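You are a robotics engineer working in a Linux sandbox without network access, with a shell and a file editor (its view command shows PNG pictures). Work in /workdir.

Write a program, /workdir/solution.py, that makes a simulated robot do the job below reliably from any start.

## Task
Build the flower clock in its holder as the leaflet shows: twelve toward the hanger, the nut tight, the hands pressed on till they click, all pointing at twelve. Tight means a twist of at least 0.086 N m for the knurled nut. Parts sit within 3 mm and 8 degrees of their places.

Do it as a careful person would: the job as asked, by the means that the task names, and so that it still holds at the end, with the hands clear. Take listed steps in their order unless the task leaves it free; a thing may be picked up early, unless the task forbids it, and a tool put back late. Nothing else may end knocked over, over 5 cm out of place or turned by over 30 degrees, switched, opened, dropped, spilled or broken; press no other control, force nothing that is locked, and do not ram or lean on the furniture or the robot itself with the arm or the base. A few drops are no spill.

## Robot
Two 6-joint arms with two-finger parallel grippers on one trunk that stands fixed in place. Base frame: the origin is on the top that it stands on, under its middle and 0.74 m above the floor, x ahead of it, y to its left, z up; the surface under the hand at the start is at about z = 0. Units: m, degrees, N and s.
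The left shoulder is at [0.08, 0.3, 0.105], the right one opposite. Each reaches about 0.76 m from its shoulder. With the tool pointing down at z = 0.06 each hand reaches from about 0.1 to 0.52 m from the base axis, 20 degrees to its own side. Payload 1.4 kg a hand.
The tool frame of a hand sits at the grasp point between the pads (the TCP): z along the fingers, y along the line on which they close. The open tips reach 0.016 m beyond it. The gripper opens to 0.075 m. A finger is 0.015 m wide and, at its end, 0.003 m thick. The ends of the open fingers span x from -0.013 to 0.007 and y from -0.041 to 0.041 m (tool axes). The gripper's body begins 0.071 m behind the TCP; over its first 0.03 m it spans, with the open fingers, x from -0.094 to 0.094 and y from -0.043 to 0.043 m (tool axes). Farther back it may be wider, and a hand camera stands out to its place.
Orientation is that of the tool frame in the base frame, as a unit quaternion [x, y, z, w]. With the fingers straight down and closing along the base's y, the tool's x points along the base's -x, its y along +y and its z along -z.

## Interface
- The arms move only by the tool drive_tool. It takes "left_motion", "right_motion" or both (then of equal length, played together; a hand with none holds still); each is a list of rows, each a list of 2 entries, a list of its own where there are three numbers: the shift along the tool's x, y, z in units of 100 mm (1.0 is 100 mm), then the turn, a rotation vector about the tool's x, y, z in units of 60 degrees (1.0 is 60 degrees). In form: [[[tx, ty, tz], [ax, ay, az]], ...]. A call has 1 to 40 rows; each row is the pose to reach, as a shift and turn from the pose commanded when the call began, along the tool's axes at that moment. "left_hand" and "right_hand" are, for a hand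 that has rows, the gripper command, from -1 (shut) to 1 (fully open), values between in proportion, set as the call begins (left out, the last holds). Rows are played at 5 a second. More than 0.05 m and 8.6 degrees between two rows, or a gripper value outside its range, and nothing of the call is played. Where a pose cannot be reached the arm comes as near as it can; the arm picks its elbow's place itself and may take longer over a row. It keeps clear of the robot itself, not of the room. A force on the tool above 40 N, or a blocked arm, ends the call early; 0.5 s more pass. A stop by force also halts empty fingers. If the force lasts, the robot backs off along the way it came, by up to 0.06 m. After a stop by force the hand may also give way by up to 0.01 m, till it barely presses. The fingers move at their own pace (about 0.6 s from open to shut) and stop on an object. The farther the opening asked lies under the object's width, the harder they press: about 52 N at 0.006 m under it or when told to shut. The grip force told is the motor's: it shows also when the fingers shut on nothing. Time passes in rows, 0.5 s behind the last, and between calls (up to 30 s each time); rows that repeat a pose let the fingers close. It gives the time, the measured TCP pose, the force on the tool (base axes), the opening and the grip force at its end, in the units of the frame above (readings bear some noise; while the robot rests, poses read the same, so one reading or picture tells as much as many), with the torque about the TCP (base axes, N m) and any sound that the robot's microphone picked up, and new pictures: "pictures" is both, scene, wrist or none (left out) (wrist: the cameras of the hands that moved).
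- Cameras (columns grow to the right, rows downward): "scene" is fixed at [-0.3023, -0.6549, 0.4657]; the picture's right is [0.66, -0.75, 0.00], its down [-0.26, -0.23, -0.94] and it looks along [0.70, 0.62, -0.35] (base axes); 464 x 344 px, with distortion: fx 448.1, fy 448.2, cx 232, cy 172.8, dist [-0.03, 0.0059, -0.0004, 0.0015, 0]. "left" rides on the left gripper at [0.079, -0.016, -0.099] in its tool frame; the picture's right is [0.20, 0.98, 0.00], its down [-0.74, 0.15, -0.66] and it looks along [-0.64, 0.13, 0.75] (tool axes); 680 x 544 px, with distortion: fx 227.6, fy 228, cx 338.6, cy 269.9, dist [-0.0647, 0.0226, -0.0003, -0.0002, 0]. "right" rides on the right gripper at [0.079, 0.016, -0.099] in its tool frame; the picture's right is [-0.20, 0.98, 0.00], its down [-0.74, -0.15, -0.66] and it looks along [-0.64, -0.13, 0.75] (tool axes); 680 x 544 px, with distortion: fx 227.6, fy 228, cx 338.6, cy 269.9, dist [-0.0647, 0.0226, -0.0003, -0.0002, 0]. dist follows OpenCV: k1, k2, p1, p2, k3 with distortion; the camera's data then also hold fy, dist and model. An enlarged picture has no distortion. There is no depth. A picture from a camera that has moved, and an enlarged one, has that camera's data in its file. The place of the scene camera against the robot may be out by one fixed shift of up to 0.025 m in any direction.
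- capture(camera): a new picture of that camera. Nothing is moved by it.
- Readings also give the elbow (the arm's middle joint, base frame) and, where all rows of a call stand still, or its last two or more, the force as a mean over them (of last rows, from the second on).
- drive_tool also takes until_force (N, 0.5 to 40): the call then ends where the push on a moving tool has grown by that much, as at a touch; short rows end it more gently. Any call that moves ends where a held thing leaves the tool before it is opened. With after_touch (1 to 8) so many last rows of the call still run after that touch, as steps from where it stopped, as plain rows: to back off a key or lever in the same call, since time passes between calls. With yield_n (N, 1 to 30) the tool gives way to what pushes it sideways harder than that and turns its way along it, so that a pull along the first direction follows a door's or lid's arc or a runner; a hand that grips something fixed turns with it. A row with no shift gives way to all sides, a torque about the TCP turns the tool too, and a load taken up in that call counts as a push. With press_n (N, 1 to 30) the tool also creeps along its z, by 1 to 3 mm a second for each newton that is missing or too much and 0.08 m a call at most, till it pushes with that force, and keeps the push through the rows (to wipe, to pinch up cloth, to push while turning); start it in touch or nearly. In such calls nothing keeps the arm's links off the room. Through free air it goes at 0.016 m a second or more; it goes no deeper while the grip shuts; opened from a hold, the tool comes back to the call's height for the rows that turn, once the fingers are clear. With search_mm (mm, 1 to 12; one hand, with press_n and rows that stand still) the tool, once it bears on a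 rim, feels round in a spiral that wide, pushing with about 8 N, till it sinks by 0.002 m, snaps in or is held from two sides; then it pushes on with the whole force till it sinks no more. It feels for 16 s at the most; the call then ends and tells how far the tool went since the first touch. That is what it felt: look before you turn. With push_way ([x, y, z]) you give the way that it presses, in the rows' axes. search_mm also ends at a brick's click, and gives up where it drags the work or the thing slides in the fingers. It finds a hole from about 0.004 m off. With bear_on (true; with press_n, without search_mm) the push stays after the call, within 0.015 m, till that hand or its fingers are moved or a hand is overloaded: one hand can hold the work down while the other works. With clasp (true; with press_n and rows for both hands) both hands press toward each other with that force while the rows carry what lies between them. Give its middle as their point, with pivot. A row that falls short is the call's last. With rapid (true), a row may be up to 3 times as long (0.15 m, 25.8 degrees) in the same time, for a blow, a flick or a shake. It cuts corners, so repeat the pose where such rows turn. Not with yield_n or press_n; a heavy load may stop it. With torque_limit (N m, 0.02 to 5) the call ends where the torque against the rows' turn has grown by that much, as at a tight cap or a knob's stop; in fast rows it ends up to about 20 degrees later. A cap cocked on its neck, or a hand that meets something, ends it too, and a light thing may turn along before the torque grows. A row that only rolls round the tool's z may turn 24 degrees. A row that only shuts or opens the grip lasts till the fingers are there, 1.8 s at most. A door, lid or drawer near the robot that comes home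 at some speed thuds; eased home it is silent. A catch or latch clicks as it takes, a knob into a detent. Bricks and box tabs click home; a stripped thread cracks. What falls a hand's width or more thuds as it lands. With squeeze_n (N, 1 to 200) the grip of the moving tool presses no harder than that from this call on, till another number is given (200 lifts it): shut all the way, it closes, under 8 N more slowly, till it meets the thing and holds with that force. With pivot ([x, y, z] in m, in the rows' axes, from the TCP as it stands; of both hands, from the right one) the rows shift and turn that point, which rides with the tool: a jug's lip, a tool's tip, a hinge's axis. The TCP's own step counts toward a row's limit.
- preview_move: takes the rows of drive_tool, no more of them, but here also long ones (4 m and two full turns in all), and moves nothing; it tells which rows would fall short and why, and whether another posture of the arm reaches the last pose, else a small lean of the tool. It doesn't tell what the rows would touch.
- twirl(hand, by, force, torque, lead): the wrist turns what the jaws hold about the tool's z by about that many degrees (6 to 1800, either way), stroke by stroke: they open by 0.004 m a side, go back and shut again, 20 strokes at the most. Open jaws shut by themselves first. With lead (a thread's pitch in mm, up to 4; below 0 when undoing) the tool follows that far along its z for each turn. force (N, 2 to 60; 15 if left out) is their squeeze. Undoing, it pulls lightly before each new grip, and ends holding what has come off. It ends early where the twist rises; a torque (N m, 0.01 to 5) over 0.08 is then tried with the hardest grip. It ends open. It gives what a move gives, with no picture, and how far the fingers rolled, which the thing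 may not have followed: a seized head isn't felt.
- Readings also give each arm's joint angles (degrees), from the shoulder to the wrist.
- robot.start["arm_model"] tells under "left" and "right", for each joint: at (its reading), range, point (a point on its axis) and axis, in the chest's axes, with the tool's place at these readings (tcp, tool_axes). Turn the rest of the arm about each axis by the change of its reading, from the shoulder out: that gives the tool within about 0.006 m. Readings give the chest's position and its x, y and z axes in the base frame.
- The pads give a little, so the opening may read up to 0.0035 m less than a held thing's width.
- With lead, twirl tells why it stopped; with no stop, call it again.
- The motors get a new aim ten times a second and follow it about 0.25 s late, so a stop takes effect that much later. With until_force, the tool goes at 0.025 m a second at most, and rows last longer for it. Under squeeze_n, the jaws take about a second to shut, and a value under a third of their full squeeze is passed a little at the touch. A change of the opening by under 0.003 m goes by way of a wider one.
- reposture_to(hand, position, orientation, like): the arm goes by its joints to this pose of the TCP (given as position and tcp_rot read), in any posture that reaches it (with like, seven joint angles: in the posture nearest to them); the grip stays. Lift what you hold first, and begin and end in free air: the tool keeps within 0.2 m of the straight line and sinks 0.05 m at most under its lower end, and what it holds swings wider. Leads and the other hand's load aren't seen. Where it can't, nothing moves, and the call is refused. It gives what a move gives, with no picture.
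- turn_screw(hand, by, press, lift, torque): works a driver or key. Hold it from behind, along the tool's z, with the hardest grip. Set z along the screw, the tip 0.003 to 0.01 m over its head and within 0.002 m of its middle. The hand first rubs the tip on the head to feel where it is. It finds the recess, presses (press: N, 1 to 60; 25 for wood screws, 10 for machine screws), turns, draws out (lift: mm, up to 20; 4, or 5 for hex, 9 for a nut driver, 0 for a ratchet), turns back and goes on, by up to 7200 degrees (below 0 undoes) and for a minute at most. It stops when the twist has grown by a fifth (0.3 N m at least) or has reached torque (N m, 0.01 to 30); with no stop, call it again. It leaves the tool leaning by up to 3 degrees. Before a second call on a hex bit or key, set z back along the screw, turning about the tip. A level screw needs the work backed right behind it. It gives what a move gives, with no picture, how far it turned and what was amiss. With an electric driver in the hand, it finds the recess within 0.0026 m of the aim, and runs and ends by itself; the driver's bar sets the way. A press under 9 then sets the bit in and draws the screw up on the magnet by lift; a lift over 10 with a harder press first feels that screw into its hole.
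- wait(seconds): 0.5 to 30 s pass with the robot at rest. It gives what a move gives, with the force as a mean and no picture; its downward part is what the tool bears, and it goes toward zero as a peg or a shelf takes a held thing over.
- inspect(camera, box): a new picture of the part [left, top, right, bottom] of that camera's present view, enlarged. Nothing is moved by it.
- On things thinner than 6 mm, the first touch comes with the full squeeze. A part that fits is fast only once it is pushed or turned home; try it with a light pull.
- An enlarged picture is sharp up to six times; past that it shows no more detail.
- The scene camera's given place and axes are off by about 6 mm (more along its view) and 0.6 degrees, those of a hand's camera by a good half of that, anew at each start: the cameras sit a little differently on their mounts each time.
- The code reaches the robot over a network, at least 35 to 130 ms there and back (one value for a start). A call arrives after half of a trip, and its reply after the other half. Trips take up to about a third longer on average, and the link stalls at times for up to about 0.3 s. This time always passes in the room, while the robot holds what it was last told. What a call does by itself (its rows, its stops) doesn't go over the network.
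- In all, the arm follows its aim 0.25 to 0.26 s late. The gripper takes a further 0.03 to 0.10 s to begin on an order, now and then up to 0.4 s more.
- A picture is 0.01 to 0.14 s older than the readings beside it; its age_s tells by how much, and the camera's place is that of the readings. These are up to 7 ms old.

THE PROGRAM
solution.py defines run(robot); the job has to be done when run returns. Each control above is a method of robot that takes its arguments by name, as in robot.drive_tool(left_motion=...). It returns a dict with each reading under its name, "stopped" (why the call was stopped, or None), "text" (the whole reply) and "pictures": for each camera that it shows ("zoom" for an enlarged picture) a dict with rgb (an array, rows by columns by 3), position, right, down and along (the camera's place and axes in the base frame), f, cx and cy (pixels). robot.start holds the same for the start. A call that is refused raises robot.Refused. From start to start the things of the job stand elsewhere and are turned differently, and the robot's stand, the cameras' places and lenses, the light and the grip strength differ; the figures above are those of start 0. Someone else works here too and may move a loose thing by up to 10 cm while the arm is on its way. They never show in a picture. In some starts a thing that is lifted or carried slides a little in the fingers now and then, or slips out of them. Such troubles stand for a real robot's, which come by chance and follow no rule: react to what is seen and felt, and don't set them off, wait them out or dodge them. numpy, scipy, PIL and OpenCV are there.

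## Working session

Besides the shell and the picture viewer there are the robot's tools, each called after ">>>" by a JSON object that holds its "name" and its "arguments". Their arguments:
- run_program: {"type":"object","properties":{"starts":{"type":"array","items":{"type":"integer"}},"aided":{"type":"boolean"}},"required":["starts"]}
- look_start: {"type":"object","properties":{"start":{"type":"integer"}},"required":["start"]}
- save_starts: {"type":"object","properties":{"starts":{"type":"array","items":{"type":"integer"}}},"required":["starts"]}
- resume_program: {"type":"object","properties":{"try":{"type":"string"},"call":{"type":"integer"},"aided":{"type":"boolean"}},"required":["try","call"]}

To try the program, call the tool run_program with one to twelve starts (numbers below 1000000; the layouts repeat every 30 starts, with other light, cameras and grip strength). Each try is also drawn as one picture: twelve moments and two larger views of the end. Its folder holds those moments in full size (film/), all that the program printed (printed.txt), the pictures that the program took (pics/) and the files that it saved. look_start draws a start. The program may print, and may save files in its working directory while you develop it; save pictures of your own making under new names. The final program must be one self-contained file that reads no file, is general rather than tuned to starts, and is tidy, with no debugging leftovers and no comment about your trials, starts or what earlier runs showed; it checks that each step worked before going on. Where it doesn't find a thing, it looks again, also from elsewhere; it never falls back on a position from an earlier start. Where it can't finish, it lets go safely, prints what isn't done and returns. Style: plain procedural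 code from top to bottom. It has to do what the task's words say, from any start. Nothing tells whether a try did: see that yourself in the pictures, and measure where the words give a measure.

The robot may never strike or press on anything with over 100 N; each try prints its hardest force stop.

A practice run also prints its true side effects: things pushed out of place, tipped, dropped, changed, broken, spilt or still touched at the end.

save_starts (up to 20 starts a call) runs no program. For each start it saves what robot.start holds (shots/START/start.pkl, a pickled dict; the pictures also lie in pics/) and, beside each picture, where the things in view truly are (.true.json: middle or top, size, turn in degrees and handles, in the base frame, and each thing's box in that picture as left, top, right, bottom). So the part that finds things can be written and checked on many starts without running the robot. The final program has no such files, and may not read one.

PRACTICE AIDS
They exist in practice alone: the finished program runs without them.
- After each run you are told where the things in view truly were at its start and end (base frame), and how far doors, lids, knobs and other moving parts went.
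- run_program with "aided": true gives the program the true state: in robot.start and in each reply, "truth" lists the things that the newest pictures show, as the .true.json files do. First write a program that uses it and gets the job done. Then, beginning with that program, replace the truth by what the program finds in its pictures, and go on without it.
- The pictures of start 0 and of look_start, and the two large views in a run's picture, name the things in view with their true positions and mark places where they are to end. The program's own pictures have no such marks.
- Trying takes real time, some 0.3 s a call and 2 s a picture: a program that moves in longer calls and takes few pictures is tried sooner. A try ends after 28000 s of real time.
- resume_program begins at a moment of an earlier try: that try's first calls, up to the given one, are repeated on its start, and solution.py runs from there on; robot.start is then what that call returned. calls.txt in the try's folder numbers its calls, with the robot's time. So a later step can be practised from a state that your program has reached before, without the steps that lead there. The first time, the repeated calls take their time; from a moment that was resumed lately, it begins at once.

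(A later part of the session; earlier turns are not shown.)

```bash
cd /workdir; cat src/f_tasks.py | head -480
```

```text
# ---------------------------------------------------------------- looking around

BOARD_OF = {"left": "dial board", "right": "hands board"}
# Where a hand goes to look: heading of the arm toward the middle, distance from its foot, turn of the hand toward the middle
LOOKOUTS = [(0, 0.21, 0), (40, 0.25, 10), (-30, 0.21, -10), (55, 0.27, 35), (20, 0.27, 0), (65, 0.33, 0), (-60, 0.22, -10)]


def park(hand):
    if np.abs(read_joints(hand) - parked(hand)).max() > 6:
        travel(hand, parked(hand))


def see_fixtures(picture):
    """Looks for the large things that stand still; gives those that were found."""
    standing = [name for name in (*FIXTURES, DIAL) if name in W["things"] and W["things"][name]["on"] not in SIDE]
    return {name for name in standing if see(picture, name, 0.55)}


def look_out(hand, spot):
    if spot[0] > 45:
        park(OTHER[hand])
    travel(hand, posture(hand, *spot), FULL_OPENING)
    picture = wide_picture(hand)
    find_mount(hand, picture)
    see_fixtures(picture)
    return picture


def survey():
    """Finds the boards, the holder and, if it shows, the spacer."""
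    for hand in SIDE:
        find_mount(hand, prepared(hand, W["lens"][hand]))
    for turn, spot in enumerate(LOOKOUTS):
        for hand in SIDE:
            wanted = [name for name in (BOARD_OF[hand], "holder") if name not in W["things"]]
            if turn < 2 or wanted or not W["mounted"][hand]:
                picture = look_out(hand, spot)
                for name in wanted:
                    find_fixture(picture, name)
                if turn and SPACER not in W["things"] and all(name in W["things"] for name in FIXTURES):
                    find_loose(picture, SPACER)
    missing = [name for name in FIXTURES if name not in W["things"]] + [f"{hand} fingers" for hand in SIDE if not W["mounted"][hand]]
    if missing:
        raise Unfinished("not found: " + ", ".join(missing))


def look_for(picture, name):
    """Looks for a part on its peg, on the shaft and lying about."""
    hand, board = picture["hand"], PARTS[name][4]
    if board and in_view(picture, thing_pose(board)[:3, 3]) and not see(picture, board, 0.4):
        find_fixture(picture, board)
    pins = [(board, apply(thing_pose(board), peg_pose(name)[:3, 3]))] if board else []
    pins += [("movement", seat_pose(name, 0, rest_height(name))[:3, 3])] * (name in W["taken"])
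    return any(in_view(picture, place) and find_near(hand, name, place, on) for on, place in pins) or find_loose(picture, name)


def search(name):
    """Looks around for a part that isn't where it was thought to be, first near its last place."""
    place = W["last place"].pop(name, np.array([0.25, -0.1, 0])) * [1, 1, 0]
    hands = sorted(SIDE, key=lambda hand: np.linalg.norm(place - arm_base(hand)))
    for hand in hands:
        spot = watching_joints(hand, place + [0, 0, ground(place[None])[0]], 0.22, True)
        if spot is not None:
            park(OTHER[hand])
            travel(hand, spot, FULL_OPENING)
            picture = wide_picture(hand)
            see_fixtures(picture)
            if look_for(picture, name):
                return
    for hand in hands:
        park(OTHER[hand])
        if any(look_for(look_out(hand, spot), name) for spot in LOOKOUTS):
            return
    raise Unfinished(f"the {name} is nowhere to be seen")


def study(hand, name, wide=True):
    """Looks closely at a part; tells whether it was found."""
    if wide:
        picture = wide_picture(hand)
        see_fixtures(picture)
        see(picture, name)
    middle = apply(thing_pose(name), SURFACE[name].mean(0))
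    picture = close_picture(hand, middle, np.ptp(SURFACE[name], axis=0).max() + 0.06)
    if is_on(name, "movement"):
        see(picture, "movement")
    return see(picture, name, shifted=True)


def study_shaft(hand, name, wide=True):
    """Looks closely at the shaft and at a part over it or on it; tells whether the part was found."""
    if wide:
        picture = wide_picture(hand)
        if not {"holder", "movement", DIAL} & see_fixtures(picture):
            find_fixture(picture, "holder")
    middle = (seat_pose(name, 0, 0.08)[:3, 3] + apply(thing_pose(name), SURFACE[name].mean(0))) / 2
    picture = close_picture(hand, middle, 0.1)
    see(picture, "movement")
    return see(picture, name, shifted=True)


# ---------------------------------------------------------------- taking parts

SQUEEZE = 20
FINGER_TIPS = np.array([0, 0, TIP])


def in_hand(hand, name):
    return inv(tool_pose(hand)) @ thing_pose(name)


def on_shaft(name):
    """A part's pose in the movement's frame."""
    return inv(thing_pose("movement")) @ thing_pose(name)


def clear_rise(name):
    """How far a part has to go up to be free of its peg or of the shaft."""
    return max(0.02, SHAFT_TIP + 0.01 - on_shaft(name)[2, 3]) if is_on(name, "movement") else 0.02


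def grasp(hand, name, grip):
    """Closes the fingers on a part from above."""
    park(OTHER[hand])
    travel(hand, over(hand, thing_pose(name) @ grip, clear_rise(name) + 0.015), open_for(name))
    for height, step in ((HEIGHT[name] + 0.004, 0.008), (MM, 0.004)):
        if not study(hand, name) and shown(hand, name) > 0.4:
            lose(name, "is not where it was")
        move(hand, lifted(thing_pose(name) @ grip, height), step)
    study(hand, name, False)
    trim(hand, inv(grip)[:3, 3], thing_pose(name)[:3, 3], 0.8 * MM, 0.6 * MM, 8)
    if is_on(name, None) and HEIGHT[name] < 3 * MM:
        sink(hand, inv(grip)[:3, 3], thing_pose(name)[2, 3] - 2.5 * MM, 1)
    ease(hand)
    set_opening(hand, 0, SQUEEZE)
    doubt(name, spread(0.5, 0.15, 1.5, 5))
    if not holds(hand, name):
        set_opening(hand, open_for(name))
        lift(hand, clear_rise(name))
        lose(name, "was missed by the fingers")
    study(hand, name, False)
    hand_over(name, hand)
    W["taken"].add(name)


def take(hand, name, grip):
    rise = clear_rise(name)
    grasp(hand, name, grip)
    lift(hand, rise, 0.005)
    doubt(name, spread(0.15, 0.15, 1.5, 1))


def set_down(hand, name, T):
    """Lays the part in the hand down at a pose."""
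    travel(hand, over(hand, T @ inv(in_hand(hand, name)), 0.025))
    see_fixtures(wide_picture(hand))
    move(hand, lifted(T, 5 * MM) @ inv(in_hand(hand, name)), 0.006)
    sink(hand, in_hand(hand, name)[:3, 3], T[2, 3] - 3 * MM, 1.5)
    ease(hand)
    suppose(name, None, pose((*thing_pose(name)[:2, 3], T[2, 3]), rz(yaw_of(thing_pose(name)))), spread(3, 0.3, 1.5, 4))
    if name == DIAL:
        withdraw(hand)
    else:
        set_opening(hand, open_for(name))
        lift(hand, 0.03)


def pick(name):
    """Takes a part with a grip that serves for putting it on, if need be by way of the table; gives the hand."""
    for to_clock in (True, False, True):
        choice = choose_top_grip(name, thing_pose(name), is_on(name, None), to_clock)
        if choice:
            hand, grip = choice
            spot = None if to_clock else free_spot(hand, name, grip)
            if to_clock or spot is not None:
                take(hand, name, grip)
                if to_clock:
                    return hand
                set_down(hand, name, spot)
    raise Unfinished(f"there is no way to grip the {name}")


# ---------------------------------------------------------------- putting parts on the shaft

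def off_axis(name):
    return np.linalg.norm(on_shaft(name)[:2, 3])


def entry_height(name):
    """The top of the step of the shaft on which a part sits."""
    return SHAFT[1 + list(POINTER).index(name), 2] if name in POINTER else SHAFT[0, 2]


def rest_height(name):
    """Where a part comes to lie when it is put on."""
    return THREAD_START if name == NUT else SEAT[name]


def twelve():
    """The heading for the hands: midway between the hanger's line and the dial's twelve."""
    return yaw_of(on_shaft(DIAL)) / 2 if is_on(DIAL, "movement") else 0.0


def sits(name, height):
    if not is_on(name, "movement"):
        return False
    T = on_shaft(name)
    straight = is_round(name) or name == DIAL or abs(yaw_of(T) - (twelve() if name in POINTER else 0)) < 4.5
    return off_axis(name) < 2.5 * MM and abs(T[2, 3] - height) < 2 * MM and tilt_of(T) < 5 and straight


def clicked():
    """Whether a click was heard in this step, and nothing came off since."""
    return W["heard"].rfind("snap") > W["heard"].rfind("pop")


def centre(hand, name, tolerance, tries):
    """Brings the hole of the part in the hand to where the shoulder will lower it onto its step of the shaft."""
    hole = in_hand(hand, name)[:3, 3]
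    fall = point_jacobian(hand, read_joints(hand), hole)[:3, SHOULDER]
    goal = seat_pose(name, 0, entry_height(name))[:3, 3] + fall / fall[2] * (on_shaft(name)[2, 3] - entry_height(name))
    trim(hand, hole, goal, tolerance, 5 * MM, tries)


def lower(hand, name, height, push=3.0):
    return sink(hand, in_hand(hand, name)[:3, 3], seat_pose(name, 0, height)[2, 3], push)


def work_down(hand, name, height, push=3.0):
    """Lowers the part in the hand onto its step of the shaft, and wiggles it where it is held up on the step's edge."""
    for size in (1.5 * MM, 3 * MM, 0):
        if lower(hand, name, height, push) or clicked() or on_shaft(name)[2, 3] < entry_height(name) - 2 * MM or not size:
            return
        wiggle(hand, in_hand(hand, name)[:3, 3], size)


def thread(hand, name, yaw):
    """Brings the part in the hand down the shaft and onto its own step; a clock hand is pressed till it clicks."""
    entry, top = entry_height(name), SHAFT_TIP + 0.012

    def start():
        return swung_up(hand, needed_joints(hand, seat_pose(name, yaw, entry) @ inv(in_hand(hand, name))), top - entry)

    travel(hand, start())
    for _ in range(4):
        for _ in range(4):
            study_shaft(hand, name)
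            if np.abs(start() - read_joints(hand)).max() < 2.5 and off_axis(name) < 5 * MM:
                break
            glide(hand, [start()], 0.006)
        centre(hand, name, 0.7 * MM, 6)
        lower(hand, name, entry + 4.5 * MM)
        study_shaft(hand, name)
        centre(hand, name, 0.35 * MM, 5)
        work_down(hand, name, max(entry - 3 * MM, rest_height(name)))
        doubt(name, spread(0.15, 0.3, 1.5, 0.5))
        if not clicked():
            study_shaft(hand, name, False)
        entered = on_shaft(name)[2, 3] < entry - 1.5 * MM and off_axis(name) < 2.5 * MM
        if name in POINTER and entered:
            press(hand, name)
        if clicked() if name in POINTER else entered:
            return
        lift(hand, top - on_shaft(name)[2, 3], 0.005)
    raise Unfinished(f"the {name} won't go onto the shaft")


def press(hand, name):
    for push in (1.5, 3, 5, 8):
        if not clicked():
            lower(hand, name, SEAT[name] - 4 * MM, push)


def let_go(hand, name):
    """Leaves a part on the clock and looks how it sits."""
    ease(hand)
    turn = yaw_of(on_shaft(name))
    suppose(name, "movement", pose((0, 0, rest_height(name)), rz(turn)), spread(0.3, 0.7, 1.5, 3))
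    set_opening(hand, open_for(name))
    lift(hand, SHAFT_TIP + 0.012 - min(rest_height(name), 0.085))
    if not study(hand, name):
        lose(name, "is not on its seat")


def fit_ring(name):
    hand = pick(name)
    yaw = best_placing(hand, name, inv(in_hand(hand, name)))[2]
    thread(hand, name, yaw)
    if rest_height(name) < 0.065:
        move(hand, seat_pose(name, yaw, SEAT[name] + 5 * MM) @ inv(in_hand(hand, name)), 0.004)
        study_shaft(hand, name, False)
    lower(hand, name, rest_height(name) + max(DIP[name], 0) * MM + 0.5 * MM, 1.5)
    let_go(hand, name)


def fit_hand(name):
    """Presses a clock hand on; one that has clicked is never lifted again, only turned."""
    if clicked() and is_on(name, "movement"):
        choice = choose_top_grip(name, thing_pose(name), False)
        if choice is None:
            raise Unfinished(f"there is no way to turn the {name}")
        hand, grip = choice
        grasp(hand, name, grip)
        move(hand, seat_pose(name, twelve()) @ inv(in_hand(hand, name)), 0.002)
        press(hand, name)
    else:
        hand = pick(name)
        thread(hand, name, twelve())
    let_go(hand, name)


# ---------------------------------------------------------------- the dial

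def study_dial(hand):
    """Tells whether the dial was found."""
    see_fixtures(wide_picture(hand))
    picture = close_picture(hand, thing_pose(DIAL)[:3, 3], 0.19)
    see(picture, "holder")
    see(picture, DIAL, shifted=True)
    read_dial(picture)
    return see(picture, DIAL)


def pinch_dial(hand, pinch):
    """Takes the dial off its stand by the rim."""
    grip = side_grip(*pinch)
    park(OTHER[hand])
    travel(hand, needed_joints(hand, thing_pose(DIAL) @ grip @ pose((0, 0, -0.04))), pinch_opening(pinch[-1]))
    if not {DIAL, "dial board"} & see_fixtures(wide_picture(hand)):
        lose(DIAL, "is not where it was")
    move(hand, thing_pose(DIAL) @ grip)
    see_fixtures(wide_picture(hand))
    trim(hand, inv(grip)[:3, 3], thing_pose(DIAL)[:3, 3], 3 * MM, 1.5 * MM)
    ease(hand)
    set_opening(hand, 0, 6)
    set_opening(hand, 0, 40)
    T = in_hand(hand, DIAL)
    up = np.array([0, np.sign(T[1, 2]), 0])
    R = cv2.Rodrigues(np.cross(T[:3, 2], up))[0] @ T[:3, :3]
    suppose(DIAL, hand, pose(T[:3, 3] * [1, 0, 1] - up * HEIGHT[DIAL] / 2, R), spread(2, 1.5, 2.5, 1.5))
    W["taken"].add(DIAL)
    lift(hand, 0.025, 0.012)


def withdraw(hand):
    """Lets go of the dial's rim."""
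    set_opening(hand, 0.01, 6)
    back = tool_pose(hand)[:3, 2] * [-1, -1, 0]
    move(hand, pose(0.04 * back / np.linalg.norm(back)) @ tool_pose(hand))


def lay_dial(hand, pinch):
    """Puts the dial on the shaft while the other hand's camera watches."""
    helper = OTHER[hand]

    def aim(height):
        R = thing_pose("movement")[:3, :3] @ side_grip(*pinch)[:3, :3]
        return pose(seat_pose(DIAL, 0, height)[:3, 3] - R @ in_hand(hand, DIAL)[:3, 3], R)

    def look():
        see_fixtures(wide_picture(hand))
        see(close_picture(hand, seat_pose(DIAL, 0, 0.075)[:3, 3], 0.1), "movement")
        return study_dial(helper)

    travel(hand, needed_joints(hand, aim(SHAFT_TIP + 0.018)))
    spot = watching_joints(helper, thing_pose(DIAL)[:3, 3])
    if spot is None:
        raise Unfinished(f"the {helper} hand has no place to look from")
    travel(helper, spot, FULL_OPENING)
    for _ in range(4):
        for _ in range(4):
            if not (look() or look()):
                lose(DIAL, "is not seen in the fingers")
            if off_axis(DIAL) < MM and on_shaft(DIAL)[2, 3] < SHAFT_TIP + 0.014:
                break
            trim(hand, in_hand(hand, DIAL)[:3, 3], seat_pose(DIAL, 0, SHAFT_TIP + 0.008)[:3, 3], 0.7 * MM, 4 * MM)
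        lower(hand, DIAL, 0.085, 1.5)
        look()
        if off_axis(DIAL) < 2.5 * MM and on_shaft(DIAL)[2, 3] < 0.089:
            centre(hand, DIAL, 0.4 * MM, 5)
            work_down(hand, DIAL, DIAL_RELEASE + 2 * MM, 2)
            doubt(DIAL, spread(0.5, 0.5, 1.5, 1))
            if study_dial(helper) and off_axis(DIAL) < 2.5 * MM and on_shaft(DIAL)[2, 3] < 0.0785:
                break
        move(hand, aim(SHAFT_TIP + 0.012), 0.008)
    else:
        raise Unfinished("the dial won't go onto the shaft")
    ease(hand)
    suppose(DIAL, "movement", pose((0, 0, SEAT[DIAL]), rz(yaw_of(on_shaft(DIAL)))), spread(0.4, 0.5, 1.0, 2))
    withdraw(hand)
    if not study_dial(helper):
        lose(DIAL, "is not on its seat")


def fit_dial(name):
    choice = None if is_on(name, None) else choose_side_grip()
    if choice is None:
        raise Unfinished("there is no way to grip the dial")
    _, hand, taking, putting = choice
    pinch_dial(hand, taking)
    lay_dial(hand, putting)


# ---------------------------------------------------------------- turning the nut and the dial

NUT_OPENING, DIAL_OPENING = 0.03, 0.07
SNUG, TIGHT = 0.1, 0.125  # N m at which a stroke ends
DIAL_LEAD = 2.5  # degrees by which the nut drags the dial along as it is tightened


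def about_shaft(turner, turn, height):
    """The tool with its finger tips round the shaft at a height, turned from its middle heading."""
    R = downward(turner["middle"] + turn, turner["lean"])
    return thing_pose("movement") @ pose((0, 0, height), R) @ pose((0, 0, -TIP - 0.5 * MM))


def choose_turner():
    """The hand, its lean, its middle heading and the half width of its strokes for turning about the shaft."""
    options = []
    for hand in SIDE:
        around = surroundings(hand, ["movement", *PARTS], True)
        for lean in (0, 5, 10):
            turner = {"hand": hand, "lean": lean, "middle": 0}
            turner["middle"] = min(range(-180, 180, 5), key=lambda turn: facing_cost(hand, about_shaft(turner, turn, 0.075)))
            for half in (90, 60, 30):
                poses = [about_shaft(turner, turn, z) for turn in range(-half, half + 1, 30) for z in (SEAT[WASHER], 0.085)]
                room = comfort(hand, poses, DIAL_OPENING, around)
                if room > 0:
                    far = np.linalg.norm(thing_pose("movement")[:2, 3] - arm_base(hand)[:2])
                    options.append((half / 30 + min(room, 1.5) - far - lean / 25, dict(turner, half=half)))
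    if not options:
        raise Unfinished("neither hand can turn about the shaft")
    return max(options, key=lambda o: o[0])[1]


def swing(turner, turn, height, pace=8.0, **options):
    """Turns the tool about the shaft, by pace degrees a row; gives why it stopped early, or None."""
    hand = turner["hand"]
    T = inv(thing_pose("movement")) @ tool_pose(hand)
    start = [wrap(yaw_of(T) + 180 - turner["middle"]), apply(T, FINGER_TIPS)[2] - 0.5 * MM]
    ways = np.linspace(start, [turn, height], int(abs(turn - start[0]) / (2 * pace - 2)) + 2)[1:]
    return glide(hand, [needed_joints(hand, about_shaft(turner, *way)) for way in ways], 0.03, pace, **options)


def dial_turn(hand):
    """By how much the dial's twelve is off the hanger's line, as a hand over the shaft sees it."""
    doubt(DIAL, spread(0.1, 0, 0.2, 1))
    picture = wide_picture(hand)
    read_dial(picture)
    see_fixtures(picture)
    return yaw_of(on_shaft(DIAL))


def turn_dial(turner, goal, allowed_miss, pushes):
    """Turns the dial with the tips of the open fingers pressed on it; tells whether it had to be turned."""
    hand, top, turned = turner["hand"], SEAT[WASHER], False
    for push in pushes:
        by = np.clip(goal - dial_turn(hand), -2 * turner["half"], 2 * turner["half"])
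        if abs(by) < allowed_miss:
            break
        set_opening(hand, DIAL_OPENING)
        swing(turner, -by / 2, top + 8 * MM)
        dial_turn(hand)
        sink(hand, FINGER_TIPS, seat_pose(DIAL, 0, top - 2 * MM)[2, 3], 1.5)
        swing(turner, by / 2, top, 2.0, press_n=push)
        lift(hand, 0.01)
        displace(DIAL, pose(R=rz(by * (abs(by) > 30))))
        turned = True
    if turned:
        set_opening(hand, NUT_OPENING)
    return turned


def nut_height(hand, expected):
    """Looks how far down the nut is."""
    suppose(NUT, "movement", pose((0, 0, expected)), spread(0.05, 0.7, 0.1, 0.1))
    picture = close_picture(hand, seat_pose(NUT, 0, 0.08)[:3, 3], 0.09)
    see(picture, "movement")
```

```bash
cd /workdir; sed -n 480,540p src/f_tasks.py; cat src/z_run.py; cat dev/s2.py dev/s3.py
```

```text
    see(picture, "movement")
    see(picture, NUT)
    return float(np.clip(on_shaft(NUT)[2, 3], SEAT[NUT], THREAD_START))


def nut_stroke(turner, half, squeeze, pace, limit):
    """One clockwise stroke on the nut; tells whether its twist reached the limit."""
    hand, height = turner["hand"], on_shaft(NUT)[2, 3]
    swing(turner, half, height + 3 * MM)
    height = nut_height(hand, height)
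    trim(hand, FINGER_TIPS, seat_pose(NUT, 0, height + 2.5 * MM)[:3, 3], 1.2 * MM, 1.5 * MM, 5)
    set_opening(hand, 0, squeeze)
    gripped, fall = holds(hand, NUT), PITCH * half / 180
    stopped = gripped and swing(turner, -half, height + 2.5 * MM - fall, pace, torque_limit=limit)
    ease(hand)
    set_opening(hand, NUT_OPENING)
    if gripped and not stopped:
        displace(NUT, pose((0, 0, max(-fall, SEAT[NUT] - on_shaft(NUT)[2, 3]))))
    return "torque" in str(stopped)


def tighten(turner):
    if not any(nut_stroke(turner, 30, 200, 3.0, TIGHT) for _ in range(5)):
        raise Unfinished("the nut won't get tight")


def screw_nut():
    """Runs the nut down, sets the dial's twelve toward the hanger, and tightens the nut."""
    turner = choose_turner()
    hand, half = turner["hand"], turner["half"]
    park(OTHER[hand])
    travel(hand, over(hand, about_shaft(turner, 0, 0.082), 0.02), NUT_OPENING)
    dial_turn(hand)
    move(hand, about_shaft(turner, 0, 0.082))
    turn_dial(turner, DIAL_LEAD, 10, (2, 2, 4, 4))
    aligned = False
    for _ in range(22 * 90 // half):
        snug = nut_stroke(turner, half, 40, 8.0, SNUG)
        left = on_shaft(NUT)[2, 3] - SEAT[NUT]
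        if snug and left < 2 * MM:
            break
        if left < 1.3 * MM and not aligned:
            turn_dial(turner, DIAL_LEAD, 2, (2, 4, 7))
            aligned = True
    else:
        raise Unfinished("the nut won't run down")
    tighten(turner)
    for _ in range(3):
        if abs(dial_turn(hand)) > 4 and turn_dial(turner, DIAL_LEAD / 2, 1.5, (7, 14)):
            tighten(turner)
    swing(turner, 0, 0.08)
    lift(hand, 0.025)
    if not (study(hand, NUT) and sits(NUT, SEAT[NUT])):
        raise Unfinished("the nut is not down on the washer")


# ---------------------------------------------------------------- the job

def begin(robot):
    W.clear()
    W.update({"robot": robot, "read": robot.start, "heard": "", "last place": {}, "taken": set()})
    start_filter([*FIXTURES, *PARTS])
    start_cameras()
    start_arms()


def done(name):
    return sits(name, rest_height(name)) and (name not in POINTER or clicked())


def put_on(name):
    """Puts a part on the clock, and tries again where that goes wrong."""
    W["heard"] = ""
    fit = fit_dial if name == DIAL else fit_hand if name in POINTER else fit_ring
    for _ in range(5):
        try:
            if name not in W["things"]:
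                search(name)
            if not done(name):
                fit(name)
            if done(name):
                return
        except Mishap as mishap:
            print(f"Trying again: {mishap}.")
    raise Unfinished(f"the {name} won't sit as it should")


def put_away(hand):
    """Lays down what a hand still holds: the dial on its stand, other parts on the table."""
    name = held_by(hand)
    if name and off_axis(name) < 5 * MM and on_shaft(name)[2, 3] < SHAFT_TIP:
        lift(hand, SHAFT_TIP + 0.012 - on_shaft(name)[2, 3])
    if name == DIAL:
        set_down(hand, name, thing_pose("dial board") @ peg_pose(name))
    elif name:
        spot = free_spot(hand, name, inv(in_hand(hand, name)))
        if spot is None:
            raise Unfinished(f"there is no place for the {name}")
        set_down(hand, name, spot)


def run(robot):
    begin(robot)
    steps = [HANGER, GASKET, SPACER, DIAL, WASHER, NUT, "tightening", *POINTER]
    try:
        survey()
        while steps:
            screw_nut() if steps[0] == "tightening" else put_on(steps[0])
            steps.pop(0)
    except Unfinished as trouble:
        print(f"Stopped: {trouble}. Not done: {', '.join(steps)}.")
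    for hand in SIDE:
        try:
            put_away(hand)
            park(hand)
        except (Unfinished, Mishap) as trouble:
            print(f"The {hand} hand is not clear: {trouble}.")

_lose=lose
def lose(name,why,hand=None):
    log('MISHAP',name,why); tr(name); _lose(name,why,hand)
_put_on=put_on
def put_on(name):
    try: _put_on(name)
    finally: log('STEP',name,name in W['things'] and rel(name),repr(W['heard'])); tr(name)
    if name in (SPACER,NUT): checkpoint(SHORT(name))
_nut_stroke=nut_stroke
def nut_stroke(turner,*a):
    r=_nut_stroke(turner,*a); log('   STROKE',a,r,f"q6 {read_joints(turner['hand'])[5]:.0f}",rel(NUT)); tr(NUT,DIAL); return r
_screw_nut=screw_nut
def screw_nut():
    try: _screw_nut()
    finally: log('STEP screw',rel(NUT),rel(DIAL)); tr(NUT,DIAL)
    checkpoint('tight')
_let_go=let_go
def let_go(hand,name):
    _let_go(hand,name); tr(name)
_Unf=Unfinished.__init__
def _init(self,*a): log('UNFINISHED',*a); Exception.__init__(self,*a)
Unfinished.__init__=_init
_run=run
def run(robot):
    DEV['keep']=True
    def job():
        _run(robot); log('END'); 
        if all(sits(n,SEAT[n]) for n in POINTER) and DEV.get('extra'): DEV['extra']()
    guarded(job)

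_lose=lose
def lose(name,why,hand=None):
    log('MISHAP',name,why); tr(name); _lose(name,why,hand)
_put_on=put_on
def put_on(name):
    try: _put_on(name)
    finally: log('STEP',name,name in W['things'] and rel(name),repr(W['heard'])); tr(name)
    if name in (SPACER,NUT): checkpoint(SHORT(name))
_nut_stroke=nut_stroke
def nut_stroke(turner,*a):
    r=_nut_stroke(turner,*a); log('   STROKE',a,r,f"q6 {read_joints(turner['hand'])[5]:.0f}",rel(NUT)); tr(NUT,DIAL); return r
_screw_nut=screw_nut
def screw_nut():
    try: _screw_nut()
    finally: log('STEP screw',rel(NUT),rel(DIAL)); tr(NUT,DIAL)
    checkpoint('tight')
_let_go=let_go
def let_go(hand,name):
    _let_go(hand,name); tr(name)
_Unf=Unfinished.__init__
def _init(self,*a): log('UNFINISHED',*a); Exception.__init__(self,*a)
Unfinished.__init__=_init
_run=run
def run(robot):
    DEV['keep']=True
    def job():
        _run(robot); log('END'); 
        if all(sits(n,SEAT[n]) for n in POINTER) and DEV.get('extra'): DEV['extra']()
    guarded(job)

def extra():
    name='second hand'; tr(*POINTER,DIAL); print('ALL SIT',end=' ')
    if int(W['robot'].start['left_position'][2]*1e4)%2: return
    hand,grip=choose_top_grip(name,thing_pose(name),False); grasp(hand,name,grip)
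    move(hand,seat_pose(name,10)@inv(in_hand(hand,name)),0.002); study(hand,name,False); let_go(hand,name); log('TURNED',W['heard']); tr(*POINTER,DIAL); print('turn trial')
DEV['extra']=extra
```

```bash
cd /workdir; cat src/c_vision.py
```

```text
# ---------------------------------------------------------------- pictures

def call(control, **arguments):
    reply = getattr(W["robot"], control)(**arguments)
    if "left_position" in reply:
        W["read"] = reply
    W["heard"] += " ".join(line for line in reply["text"].splitlines() if line.startswith("heard"))
    return reply


def nominal_mount(hand):
    """The hand camera in the tool's frame, as built."""
    s = SIDE[hand]
    along = np.array([-0.6432, 0.1328 * s, 0.7541])
    along /= np.linalg.norm(along)
    right = np.array([0.2025 * s, 0.9793, 0])
    right -= along * (right @ along)
    right /= np.linalg.norm(right)
    return pose((0.079, -0.0163 * s, -0.0987), np.c_[right, np.cross(along, right), along])


def camera_pose(hand):
    return tool_pose(hand) @ W["mount"][hand]


def project(lens, P):
    """Pixels of points that are given in the camera's frame."""
    z = np.maximum(P[..., 2], 1e-3)
    x, y = P[..., 0] / z, P[..., 1] / z
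    if "dist" in lens:
        k1, k2, p1, p2 = lens["dist"][:4]
        r2 = np.minimum(x * x + y * y, 5)
        k = 1 + k1 * r2 + k2 * r2 * r2
        x, y = x * k + 2 * p1 * x * y + p2 * (r2 + 2 * x * x), y * k + p1 * (r2 + 2 * y * y) + 2 * p2 * x * y
    return np.stack([lens["cx"] + lens["f"] * x, lens["cy"] + lens.get("fy", lens["f"]) * y], -1)


def prepared(hand, picture):
    picture = dict(picture, hand=hand, zoom=picture["f"] / W["lens"][hand]["f"])
    picture["image"] = cv2.GaussianBlur(picture["rgb"].astype(np.float32), (0, 0), 0.7)
    return picture


def wide_picture(hand):
    fade(hand, 0.02)
    return prepared(hand, call("capture", camera=hand)["pictures"][hand])


def close_picture(hand, point, span):
    """An enlarged picture that is about span metres wide at a point."""
    fade(hand, 0.02)
    lens = W["lens"][hand]
    P = apply(inv(camera_pose(hand)), point)
    size = np.array(lens["rgb"].shape[1::-1])
    half = np.clip(span * lens["f"] / max(P[2], 0.02), 114, 500) / 2 * np.array([1, 0.8])
    middle = np.clip(project(lens, P), half, size - half - 1)
    box = [int(v) for v in (*(middle - half), *(middle + half))]
    return prepared(hand, call("inspect", camera=hand, box=box)["pictures"]["zoom"])


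def blueness(rgb):
    return 300 * (rgb[..., 2] - rgb[..., 0]) / (rgb.sum(-1) + 20)


def sample(image, pixels):
    flat = pixels.reshape(-1, pixels.shape[-2], 2).astype(np.float32)
    values = np.concatenate([cv2.remap(image, part, None, cv2.INTER_LINEAR, borderMode=cv2.BORDER_REPLICATE)
                             for part in np.array_split(flat, len(flat) // 30000 + 1)])
    return values.reshape(pixels.shape[:-1] + image.shape[2:])


def in_frame(picture, pixels, margin=4):
    height, width = picture["rgb"].shape[:2]
    u, v = pixels[..., 0], pixels[..., 1]
    return (u > margin) & (u < width - margin) & (v > margin) & (v < height - margin)


def crosses(solid, eye, points, margin):
    """Which of the rays from the points to the eye run through a convex solid."""
    depth = points @ solid[:, :3].T + solid[:, 3] - margin
    rate = eye @ solid[:, :3].T + solid[:, 3] - margin - depth
    t = -depth / np.where(np.abs(rate) < 1e-12, 1e-12, rate)
    return np.where(rate < 0, t, 0).max(1).clip(0) < np.where(rate >= 0, t, 1).min(1).clip(None, 1)


def behind(pieces, eye, points):
    """Which points are hidden from the eye by solids, each given with its pose and a margin."""
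    out = np.zeros(len(points), bool)
    for T, solid, grown in pieces:
        back = inv(T)
        out |= crosses(solid, apply(back, eye), apply(back, points), grown)
    return out


def behind_things(eye, points, own=None):
    return behind([(thing_pose(name), solid, -0.4 * MM if name == own else 0.3 * MM)
                   for name in W["things"] for solid in SOLIDS[name]], eye, points)


def hidden(hand, points, own=None, eye=None):
    """Which points are hidden from a hand's camera by the arms or by the things known.

    With eye, the camera is taken to be there, clear of its own gripper.
    """
    sides = list(SIDE) if eye is None else [OTHER[hand]]
    eye = camera_pose(hand)[:3, 3] if eye is None else eye
    pieces = []
    for side in sides:
        T, grown = tool_pose(side), 0.7 * MM if side == hand else 2 * MM
        pieces += [(T, solid, grown) for solid in ([PALM_SOLID] if side == hand else PALM_SOLIDS)]
        pieces += [(T @ pose((0, s * opening(side) / 2, 0)), solid, grown) for s in (1, -1) for solid in FINGER_SOLIDS[s]]
    out = behind(pieces, eye, points) | behind_things(eye, points, own)
    rays = points - eye
    for ball in np.vstack(link_balls(OTHER[hand], read_joints(OTHER[hand]))):
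        nearest = rays * np.clip(rays @ (ball[:3] - eye) / (rays * rays).sum(1), 0, 1)[:, None]
        out |= np.linalg.norm(eye + nearest - ball[:3], axis=1) < ball[3]
    return out


# ---------------------------------------------------------------- matching outlines

def outline_pixels(picture, T, edges):
    """Pixels and outward normals of an outline, and how far each point moves along its normal as T varies."""
    points = edges[:, :3]
    pixels = project(picture, apply(T, points))
    along = project(picture, apply(T, points + 1e-5 * edges[:, 3:6])) - pixels
    normals = np.c_[-along[:, 1], along[:, 0]] / (np.linalg.norm(along, axis=1, keepdims=True) + 1e-12)
    slide = np.stack([((project(picture, apply(T, points + 1e-5 * e)) - pixels) * normals).sum(1) / 1e-5 for e in np.eye(3)], 1)
    return pixels, normals, np.hstack([slide, np.cross(points, slide)])


def contrast(inner, outer, inside):
    """How much two colours look like the two sides of an edge."""
    scale = 130 / (np.maximum(inner, outer).mean(-1) + 40)
    return np.select([inside == ANY, inside == WHITER],
                     [np.linalg.norm(inner - outer, axis=-1) * scale, 1.7 * (inner.min(-1) - outer.min(-1)) * scale],
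                     inside * (blueness(inner) - blueness(outer)))


def nearest_edges(picture, pixels, normals, inside, reach):
    """For each point, how far along its normal the best edge within reach lies, and its strength."""
    steps = np.arange(-np.ceil(reach.max()) - 1.5, np.ceil(reach.max()) + 1.6, 0.5)
    line_up = pixels[:, None] + steps[:, None] * normals[:, None]
    across = np.c_[normals[:, 1], -normals[:, 0]][:, None]
    colours = sum(sample(picture["image"], line_up + k * across) for k in (-1.2, 0, 1.2)) / 3
    strength = contrast(colours[:, :-4], colours[:, 4:], inside[:, None])
    sharp = np.linalg.norm(colours[:, :-4] - colours[:, 4:], axis=-1)
    steps, rows = steps[2:-2], np.arange(len(pixels))
    peaks = (strength >= np.roll(strength, 1, 1)) & (strength >= np.roll(strength, -1, 1))
    peaks[:, [0, -1]] = False
    ratio = steps / reach[:, None]
    worth = np.where(peaks & (np.abs(ratio) <= 1), np.sqrt(strength.clip(0)) * np.exp(-0.7 * ratio ** 2), 0)
    best = worth.argmax(1)
    found = np.where(worth[rows, best] > 0, strength[rows, best], 0)
    best = np.where(np.abs(np.arange(len(steps)) - best[:, None]) <= 2, sharp, 0).argmax(1).clip(1, len(steps) - 2)
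    a, b, c = (sharp[rows, best + k] for k in (-1, 0, 1))
    return steps[best] + 0.25 * np.clip((a - c) / np.minimum(a - 2 * b + c, -1e-6), -2, 2), found


def best_shift(picture, T, edges, C):
    """Slides an outline over the picture as far as its uncertainty allows; gives the likeliest change of pose."""
    pixels, normals, _ = outline_pixels(picture, T, edges)
    middle = edges[:, :3].mean(0)
    G = np.stack([(project(picture, apply(T @ to_pose(1e-5 * e), middle)) - project(picture, apply(T, middle))) / 1e-5
                  for e in np.eye(6)], 1)
    S = G @ C @ G.T + 0.3 * np.eye(2)
    reach = np.minimum(3.5 * np.sqrt(np.diag(S)), 150)
    step = max(1.0, reach.max() / 22)
    grid = np.stack(np.meshgrid(*[np.arange(-np.ceil(r / step), np.ceil(r / step) + 1) * step for r in reach]), -1).reshape(-1, 2)
    image = picture["image"] if step < 1.5 else cv2.GaussianBlur(picture["image"], (0, 0), step / 2)
    at, gap = pixels + grid[:, None], max(1.5, step) * normals
    across = np.c_[gap[:, 1], -gap[:, 0]]
    score = contrast(sample(image, at - gap), sample(image, at + gap), edges[:, 6])
    score -= contrast(sample(image, at - across), sample(image, at + across), ANY) * (edges[:, 6] == ANY)
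    score = np.tanh(score / 20).mean(1) - 0.006 * ((grid @ np.linalg.inv(S)) * grid).sum(1)
    return C @ G.T @ np.linalg.solve(S, grid[score.argmax()])


def match(picture, T, C, edges_at, noise):
    """Fits an outline's pose near T, whose covariance is C.

    Gives the change of pose, the information gained, and which points of the outline were found.
    """
    scale = picture["zoom"] ** 0.6
    edges = edges_at(T)
    if len(edges) < 10:
        return np.zeros(6), np.zeros((6, 6)), np.zeros(1, bool)
    change = best_shift(picture, T, edges, C)
    prior = np.linalg.inv(C + 1e-14 * np.eye(6))
    J = outline_pixels(picture, T, edges)[2]
    wide = np.percentile(np.sqrt(((J @ C) * J).sum(1)), 80)
    for k, reach in enumerate(np.geomspace(np.clip(wide, 2.5 * scale, 16), 1.3 * scale, 7 if wide > 4 * scale else 4)):
        if k in (0, 2):
            edges = edges_at(T @ to_pose(change))
            if len(edges) < 10:
                return np.zeros(6), np.zeros((6, 6)), np.zeros(1, bool)
        pixels, normals, J = outline_pixels(picture, T @ to_pose(change), edges)
        offset, strength = nearest_edges(picture, pixels, normals, edges[:, 6], np.full(len(edges), reach))
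        trust = np.clip((strength - 3) / 10, 0, 1) / (noise * scale) ** 2
        step = np.zeros(6)
        for _ in range(5):
            miss = offset - J @ step
            weight = trust / (1 + (miss / (0.45 * reach)) ** 2) ** 2
            information = J.T @ (J * weight[:, None])
            step = np.linalg.solve(information + prior, J.T @ (weight * offset) - prior @ change)
        change = to_vector(to_pose(change) @ to_pose(step))
    ahead = 1.5 * np.c_[normals[:, 1], -normals[:, 0]]
    at = (pixels + offset[:, None] * normals)[None]
    lengthwise = contrast(sample(picture["image"], at - ahead), sample(picture["image"], at + ahead), ANY)[0]
    return change, information, (np.abs(offset - J @ step) < 0.7 * scale) & (strength > np.maximum(5, 1.1 * lengthwise))


def visible_outline(picture, name, T):
    """The part of a thing's outline that shows in a picture when the thing is at T in the camera's frame."""
    edges = outline(name, inv(T)[:3, 3])
    P = apply(T, edges[:, :3])
    edges = edges[in_frame(picture, project(picture, P), 6) & (P[:, 2] > 0.03) & (np.hypot(P[:, 0], P[:, 1]) < 1.7 * P[:, 2])]
    return edges[~hidden(picture["hand"], apply(thing_pose(name), edges[:, :3]), name)]


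def shown(hand, name):
    """The share of a thing's outline that nothing should hide from a hand's camera."""
    T = thing_pose(name)
    return 1 - hidden(hand, apply(T, outline(name, apply(inv(T), camera_pose(hand)[:3, 3]))[:, :3]), name).mean()


def sighting(picture, name):
    """Which points of a thing's outline are found near where it is expected, and what the filter can learn from them."""
    hand = picture["hand"]
    T, H = relative(hand, name)
    C = H @ W["P"] @ H.T
    change, information, found = match(picture, inv(W["mount"][hand]) @ T, C,
                                       lambda at: visible_outline(picture, name, at), 0.8)
    surprise = change @ np.linalg.solve(C + 1e-14 * np.eye(6), change)
    return found & (surprise < 50), (H, change, information)


def leeway(name):
    """How far a part may have shifted unnoticed."""
    on = W["things"][name]["on"]
    if on in SIDE:
        return spread(2.5, 2.5, 8, 8)
    return {"movement": spread(0.5, 3, 5, 8), None: spread(3, 0.5, 2, 8)}.get(on, spread(2, 1, 5, 8))


def see(picture, name, least=0.5, shifted=False):
    """Looks for a thing where it is expected or, if it may have shifted, around there; tells whether it was found."""
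    guesses = [(0, 0)] + [(0.35, 0), (1, 0)] * shifted
    guesses += [(0.35, s * turn) for turn in range(7, 50, 7) for s in (1, -1)] * (shifted and name in POINTER)
    before, best = belief(), (-np.inf, 0, None, None)
    for looseness, turn in guesses:
        go_back_to(before)
        if turn:
            displace(name, pose(R=rz(turn)))
        if looseness:
            doubt(name, looseness * leeway(name))
        found, lesson = sighting(picture, name)
        evidence = found.sum() - 0.7 * (~found).sum() - 4 * (turn != 0)
        if evidence > best[0] + 0.13 * len(found):
            best = evidence, found.mean(), lesson, belief()
        if best[1] > 0.85:
            break
    _, share, lesson, after = best
    go_back_to(after if share >= least else before)
    if share >= least:
        learn(*lesson)
    return share >= least


def read_dial(picture):
    """Turns the dial, as it is known, to where its marks show; tells whether the yellow twelve was among them."""
    angles = np.arange(360)
    points = apply(thing_pose(DIAL), np.stack([ring_points(r, HEIGHT[DIAL], 360) for r in np.linspace(0.046, 0.054, 7)]))
    pixels = project(picture, apply(inv(camera_pose(picture["hand"])), points))
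    showing = (in_frame(picture, pixels) & ~hidden(picture["hand"], points.reshape(-1, 3), DIAL).reshape(7, -1)).all(0)
    if showing.sum() < 90:
        return False
    colours = sample(picture["image"], pixels)
    light = colours.mean(-1)
    light = np.clip((light - np.median(light[:, showing])) / 60, 0, 1) * showing
    yellow = np.clip(colours[..., :2].min(-1) - 1.25 * colours[..., 2] - 15, 0, None).mean(0) * showing
    apart = np.abs(wrap(angles[:, None] - angles - 0.5))
    spots = (apart < 2) @ light[2:5].mean(0) - ((apart > 3) & (apart < 7)) @ light.mean(0)
    dots = sum(np.roll(spots, -30 * hour) for hour in range(12) if hour % 3)
    twelve = (apart < 10) @ yellow + 0.1 * np.clip(10 - apart, 0, None) @ yellow
    found = twelve.max() > 40
    near = apart[twelve.argmax()] < 14 if found else apart[0] < 40
    turn = wrap(np.where(near, dots, -99).argmax())
    if abs(turn) > 1 and (found or dots[turn] > 4):
        displace(DIAL, pose(R=rz(turn)))
        doubt(DIAL, spread(0.2, 0, 0.3, 1))
    return found


def find_mount(hand, picture):
    """Corrects the camera's place on the gripper by the outline of the open fingers."""
    edges, C = finger_outline(hand, FULL_OPENING), W["mount_doubt"][hand]
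    for depth in (0,) if W["mounted"][hand] else (0, -6, 6, -12, 12):
        T = pose((0, 0, depth * MM)) @ inv(W["mount"][hand])
        change, information, found = match(picture, T, C, lambda at: edges, 0.6)
        if found.mean() > 0.85:
            W["mount"][hand] = inv(T @ to_pose(change))
            W["mount_doubt"][hand] = np.linalg.inv(np.linalg.inv(C) + information)
            W["mounted"][hand] = True
            return


def start_cameras():
    W["lens"] = {hand: W["robot"].start["pictures"][hand] for hand in SIDE}
    W["mount"] = {hand: nominal_mount(hand) for hand in SIDE}
    W["mounted"] = {hand: False for hand in SIDE}
    W["mount_doubt"] = {}
    sigma = np.r_[2.5 * MM, 2.5 * MM, 4.5 * MM, [0.25 * DEG] * 3]
    for hand, T in W["mount"].items():
        A = np.stack([to_vector(T @ to_pose(1e-5 * e) @ inv(T)) / 1e-5 for e in np.eye(6)], 1)
        W["mount_doubt"][hand] = A @ np.diag(sigma ** 2) @ A.T


# ---------------------------------------------------------------- finding the boards and the holder

SEARCH_BAND = {"dial board": (0.12, 0.64), "holder": (-0.2, 0.3), "hands board": (-0.52, 0.04)}  # along y


def frame_points(half_x, half_y, z, n):
    return slab_outline((half_x, half_y, z), z, (0, 0, 1), n)[:, :3]


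def fixture_pattern(name):
    """Points about a fixture, each with whether it is painted (1) or bare wood (-1)."""
    if name == "holder":
        rings = [(frame_points(0.054, 0.054, PLATE[2], 6), 1), (frame_points(0.08, 0.08, 0, 6), -0.7),
                 (frame_points(0.018, 0.018, CASE[2], 3), 1), (frame_points(0.038, 0.038, 0.036, 4), -1)]
    else:
        rings = [(frame_points(BOARD[0] - 0.014, BOARD[1] - 0.014, BOARD[2], 8), 1),
                 (frame_points(0.05, 0.06, BOARD[2], 3), 1), (frame_points(BOARD[0] + 0.014, BOARD[1] + 0.014, 0, 8), -1)]
    return np.vstack([p for p, _ in rings]), np.concatenate([np.full(len(p), float(v)) for p, v in rings])


def gripper_mask(picture):
    """True where the picture shows the hand's own gripper."""
    hand = picture["hand"]
    mask = np.zeros(picture["rgb"].shape[:2], np.uint8)
    pieces = [c * [1, s, 1] + [0, s * opening(hand) / 2, 0] for c in FINGER_PIECES for s in (1, -1)]
    pieces.append(box_corners((-0.085, -0.055, -0.13), (0.008, 0.055, -0.058)))
    lens = {key: picture[key] for key in ("f", "cx", "cy")}
    for corners in pieces:
        P = apply(inv(W["mount"][hand]), corners)
        cv2.fillConvexPoly(mask, cv2.convexHull(project(lens, P).astype(np.int32)), 1)
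    return cv2.dilate(mask, np.ones((7, 7), np.uint8)) > 0


def paint_map(picture):
    """1 where the picture is bluer than the table's wood, -1 on wood, 0 where the gripper is."""
    blue = cv2.GaussianBlur(blueness(picture["image"]), (0, 0), 1.5)
    free = ~gripper_mask(picture)
    wood = np.percentile(blue[:len(blue) // 2][free[:len(blue) // 2]], 25)
    return (np.clip((blue - wood - 42) / 15, -1, 1) * free).astype(np.float32)


def fixture_guesses(picture, name):
    """The likeliest places of a fixture in a wide picture, best first."""
    points, kinds = fixture_pattern(name)
    paint, back = paint_map(picture), inv(camera_pose(picture["hand"]))
    places = np.array([[x, y, 0] for x in np.arange(0.16, 0.52, 0.01) for y in np.arange(*SEARCH_BAND[name], 0.01)])
    guesses = []
    for yaw in np.arange(-16, 17, 8) if name == "holder" else np.arange(-48, 49, 6):
        P = apply(back, places[:, None] + points @ rz(yaw).T)
        pixels = project(picture, P)
        score = (sample(paint, pixels) * (in_frame(picture, pixels) & (P[..., 2] > 0.03))) @ kinds / np.abs(kinds).sum()
        guesses += [(score[i], pose(places[i], rz(yaw))) for i in np.argsort(-score)[:8]]
    kept = []
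    for score, T in sorted(guesses, key=lambda g: -g[0]):
        if score > 0.3 and all(np.linalg.norm(T[:3, 3] - K[:3, 3]) > 0.025 for K in kept):
            kept.append(T)
    return kept[:3]


def peg_pose(name):
    return pose(np.array(PARTS[name][5]) * MM)


def find_fixture(picture, name):
    """Searches a wide picture for a fixture, and expects what belongs on it to be there."""
    before = belief()
    for T in fixture_guesses(picture, name):
        suppose(name, None, T, spread(10, 0.05, 0.02, 4))
        if name == "holder" and "movement" not in W["things"]:
            suppose("movement", name, np.eye(4), spread(0.4, 0.15, 0.1, 0.7))
        for part in PARTS:
            if PARTS[part][4] == name and name not in before[2]:
                suppose(part, name, peg_pose(part), spread(0.7, 0.1, 0.3, 1.5))
        if see(picture, name, 0.6):
            return True
        go_back_to(before)
    return False


# ---------------------------------------------------------------- finding loose parts

def ground(points):
    """The height of what a part would lie on at these places."""
    height = np.zeros(points.shape[:-1])
    for name, size in (("dial board", BOARD), ("hands board", BOARD), ("holder", PLATE), ("holder", BLOCK), ("movement", CASE)):
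        if name in W["things"]:
            height[(np.abs(apply(inv(thing_pose(name)), points)[..., :2]) < size[:2]).all(-1)] = size[2]
    for name in (SPACER, DIAL):
        if is_on(name, "movement"):
            middle = thing_pose(name)[:3, 3]
            height[np.linalg.norm((points - middle)[..., :2], axis=-1) < RADIUS[name]] = middle[2] + HEIGHT[name]
    return height


def leaflet_gap(points):
    """About how far points stay from the leaflet, which leans back behind the holder."""
    x, y = thing_pose("holder")[:2, 3] if "holder" in W["things"] else (0.3, 0.05)
    ahead = (x + 0.135 + 0.42 * points[..., 2] - points[..., 0]) * 0.92
    return np.maximum.reduce([ahead, np.abs(points[..., 1] - y) - 0.34, points[..., 2] - 0.27])


def shape_guesses(picture, name, middle, reach, cell, height=None):
    """Poses near a place at which the picture, as seen from straight above, has edges like a part's; best first."""
    steps = np.arange(-reach, reach, cell)
    places = np.stack(np.meshgrid(middle[0] + steps, middle[1] + steps, 0), -1)[:, :, 0]
    places[..., 2] = ground(places) if height is None else height
    P = apply(inv(camera_pose(picture["hand"])), places + [0, 0, POINTER_TOP if name in POINTER else HEIGHT[name]])
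    pixels = project(picture, P)
    showing = in_frame(picture, pixels) & (np.hypot(P[..., 0], P[..., 1]) < 1.7 * P[..., 2]) & (leaflet_gap(places) > -0.015)
    showing &= sample(gripper_mask(picture).astype(np.float32), pixels) == 0
    view = cv2.GaussianBlur(np.log(sample(picture["image"], pixels) + 30), (0, 0), 0.8)
    down, across = np.gradient(view, axis=(0, 1))
    slope = across + 1j * down
    grain = (slope ** 2).sum(-1) / ((np.abs(slope) ** 2).sum(-1) + 0.05 ** 2) * showing
    edges = outline(name, np.array([1e-3, 0, 1]))
    half = int(np.hypot(edges[:, 0], edges[:, 1]).max() / cell) + 2
    scores, yaws = [], [0] if is_round(name) or name == DIAL else np.arange(0, 360, 6)
    for yaw in yaws:
        column, row = ((edges[:, :3] @ rz(yaw).T)[:, :2] / cell + half).round().astype(int).T
        kernel = np.zeros((2 * half + 1, 2 * half + 1), complex)
        np.add.at(kernel, (row, column), -((edges[:, 3:6] @ rz(yaw).T) @ [1, 1j, 0]) ** 2 / len(edges))
        scores.append(sum(cv2.filter2D(part(grain).astype(np.float32), -1, part(kernel), borderType=cv2.BORDER_CONSTANT)
                          for part in (np.real, np.imag)))
    score, turn = np.max(scores, 0) * showing, np.argmax(scores, 0)
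    peaks = np.argwhere((score > 0.2) & (score == cv2.dilate(score, np.ones((15, 15), np.uint8))))
    return [pose(places[i, j], rz(yaws[turn[i, j]])) for i, j in sorted(peaks, key=lambda peak: -score[tuple(peak)])[:12]]


def explained(hand, name, T):
    """Whether what shows at a guessed pose is something else that is known."""
    pegs = [apply(thing_pose(row[4]), peg_pose(part)[:3, 3] * [1, 1, z]) for part, row in PARTS.items()
            if row[4] in W["things"] for z in (0.4, 1)]
    eye = camera_pose(hand)[:3, 3]
    ray = (T[:3, 3] - eye) / np.linalg.norm(T[:3, 3] - eye)
    return (min(np.linalg.norm(np.cross(p - eye, ray)) for p in [*pegs, seat_pose(NUT)[:3, 3]]) < 6 * MM
            or hidden(hand, apply(T, SURFACE[name] + [0, 0, 2 * MM])).mean() > 0.45)


def find_near(hand, name, place, on=None):
    """Looks closely for a part that lies about at a place, loose or with its hole over a pin of another thing."""
    size = np.ptp(SURFACE[name], axis=0).max()
    picture = close_picture(hand, place, size + 0.08)
    for T in shape_guesses(picture, name, place, size + 0.015, 0.6 * MM, place[2] if on else None)[:2]:
        if not on or np.linalg.norm(T[:3, 3] - place) < 5 * MM:
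            suppose(name, on, inv(frame(on)) @ T, spread(2, 1.5, 4, 0.1 if is_round(name) else 4))
            if shown(hand, name) > 0.6 and see(picture, name, 0.7):
                return True
            del W["things"][name]
    return False


def find_loose(picture, name):
    """Searches a wide picture for a part that lies about."""
    hand = picture["hand"]
    guesses = [T for T in shape_guesses(picture, name, camera_pose(hand)[:2, 3], 0.36, 1.4 * MM) if not explained(hand, name, T)]
    return any(find_near(hand, name, T[:3, 3]) for T in guesses[:3])


def in_view(picture, point):
    P = apply(inv(camera_pose(picture["hand"])), point)
    return 0.05 < P[2] and np.linalg.norm(P) < 0.35 and in_frame(picture, project(picture, P), 20)
```

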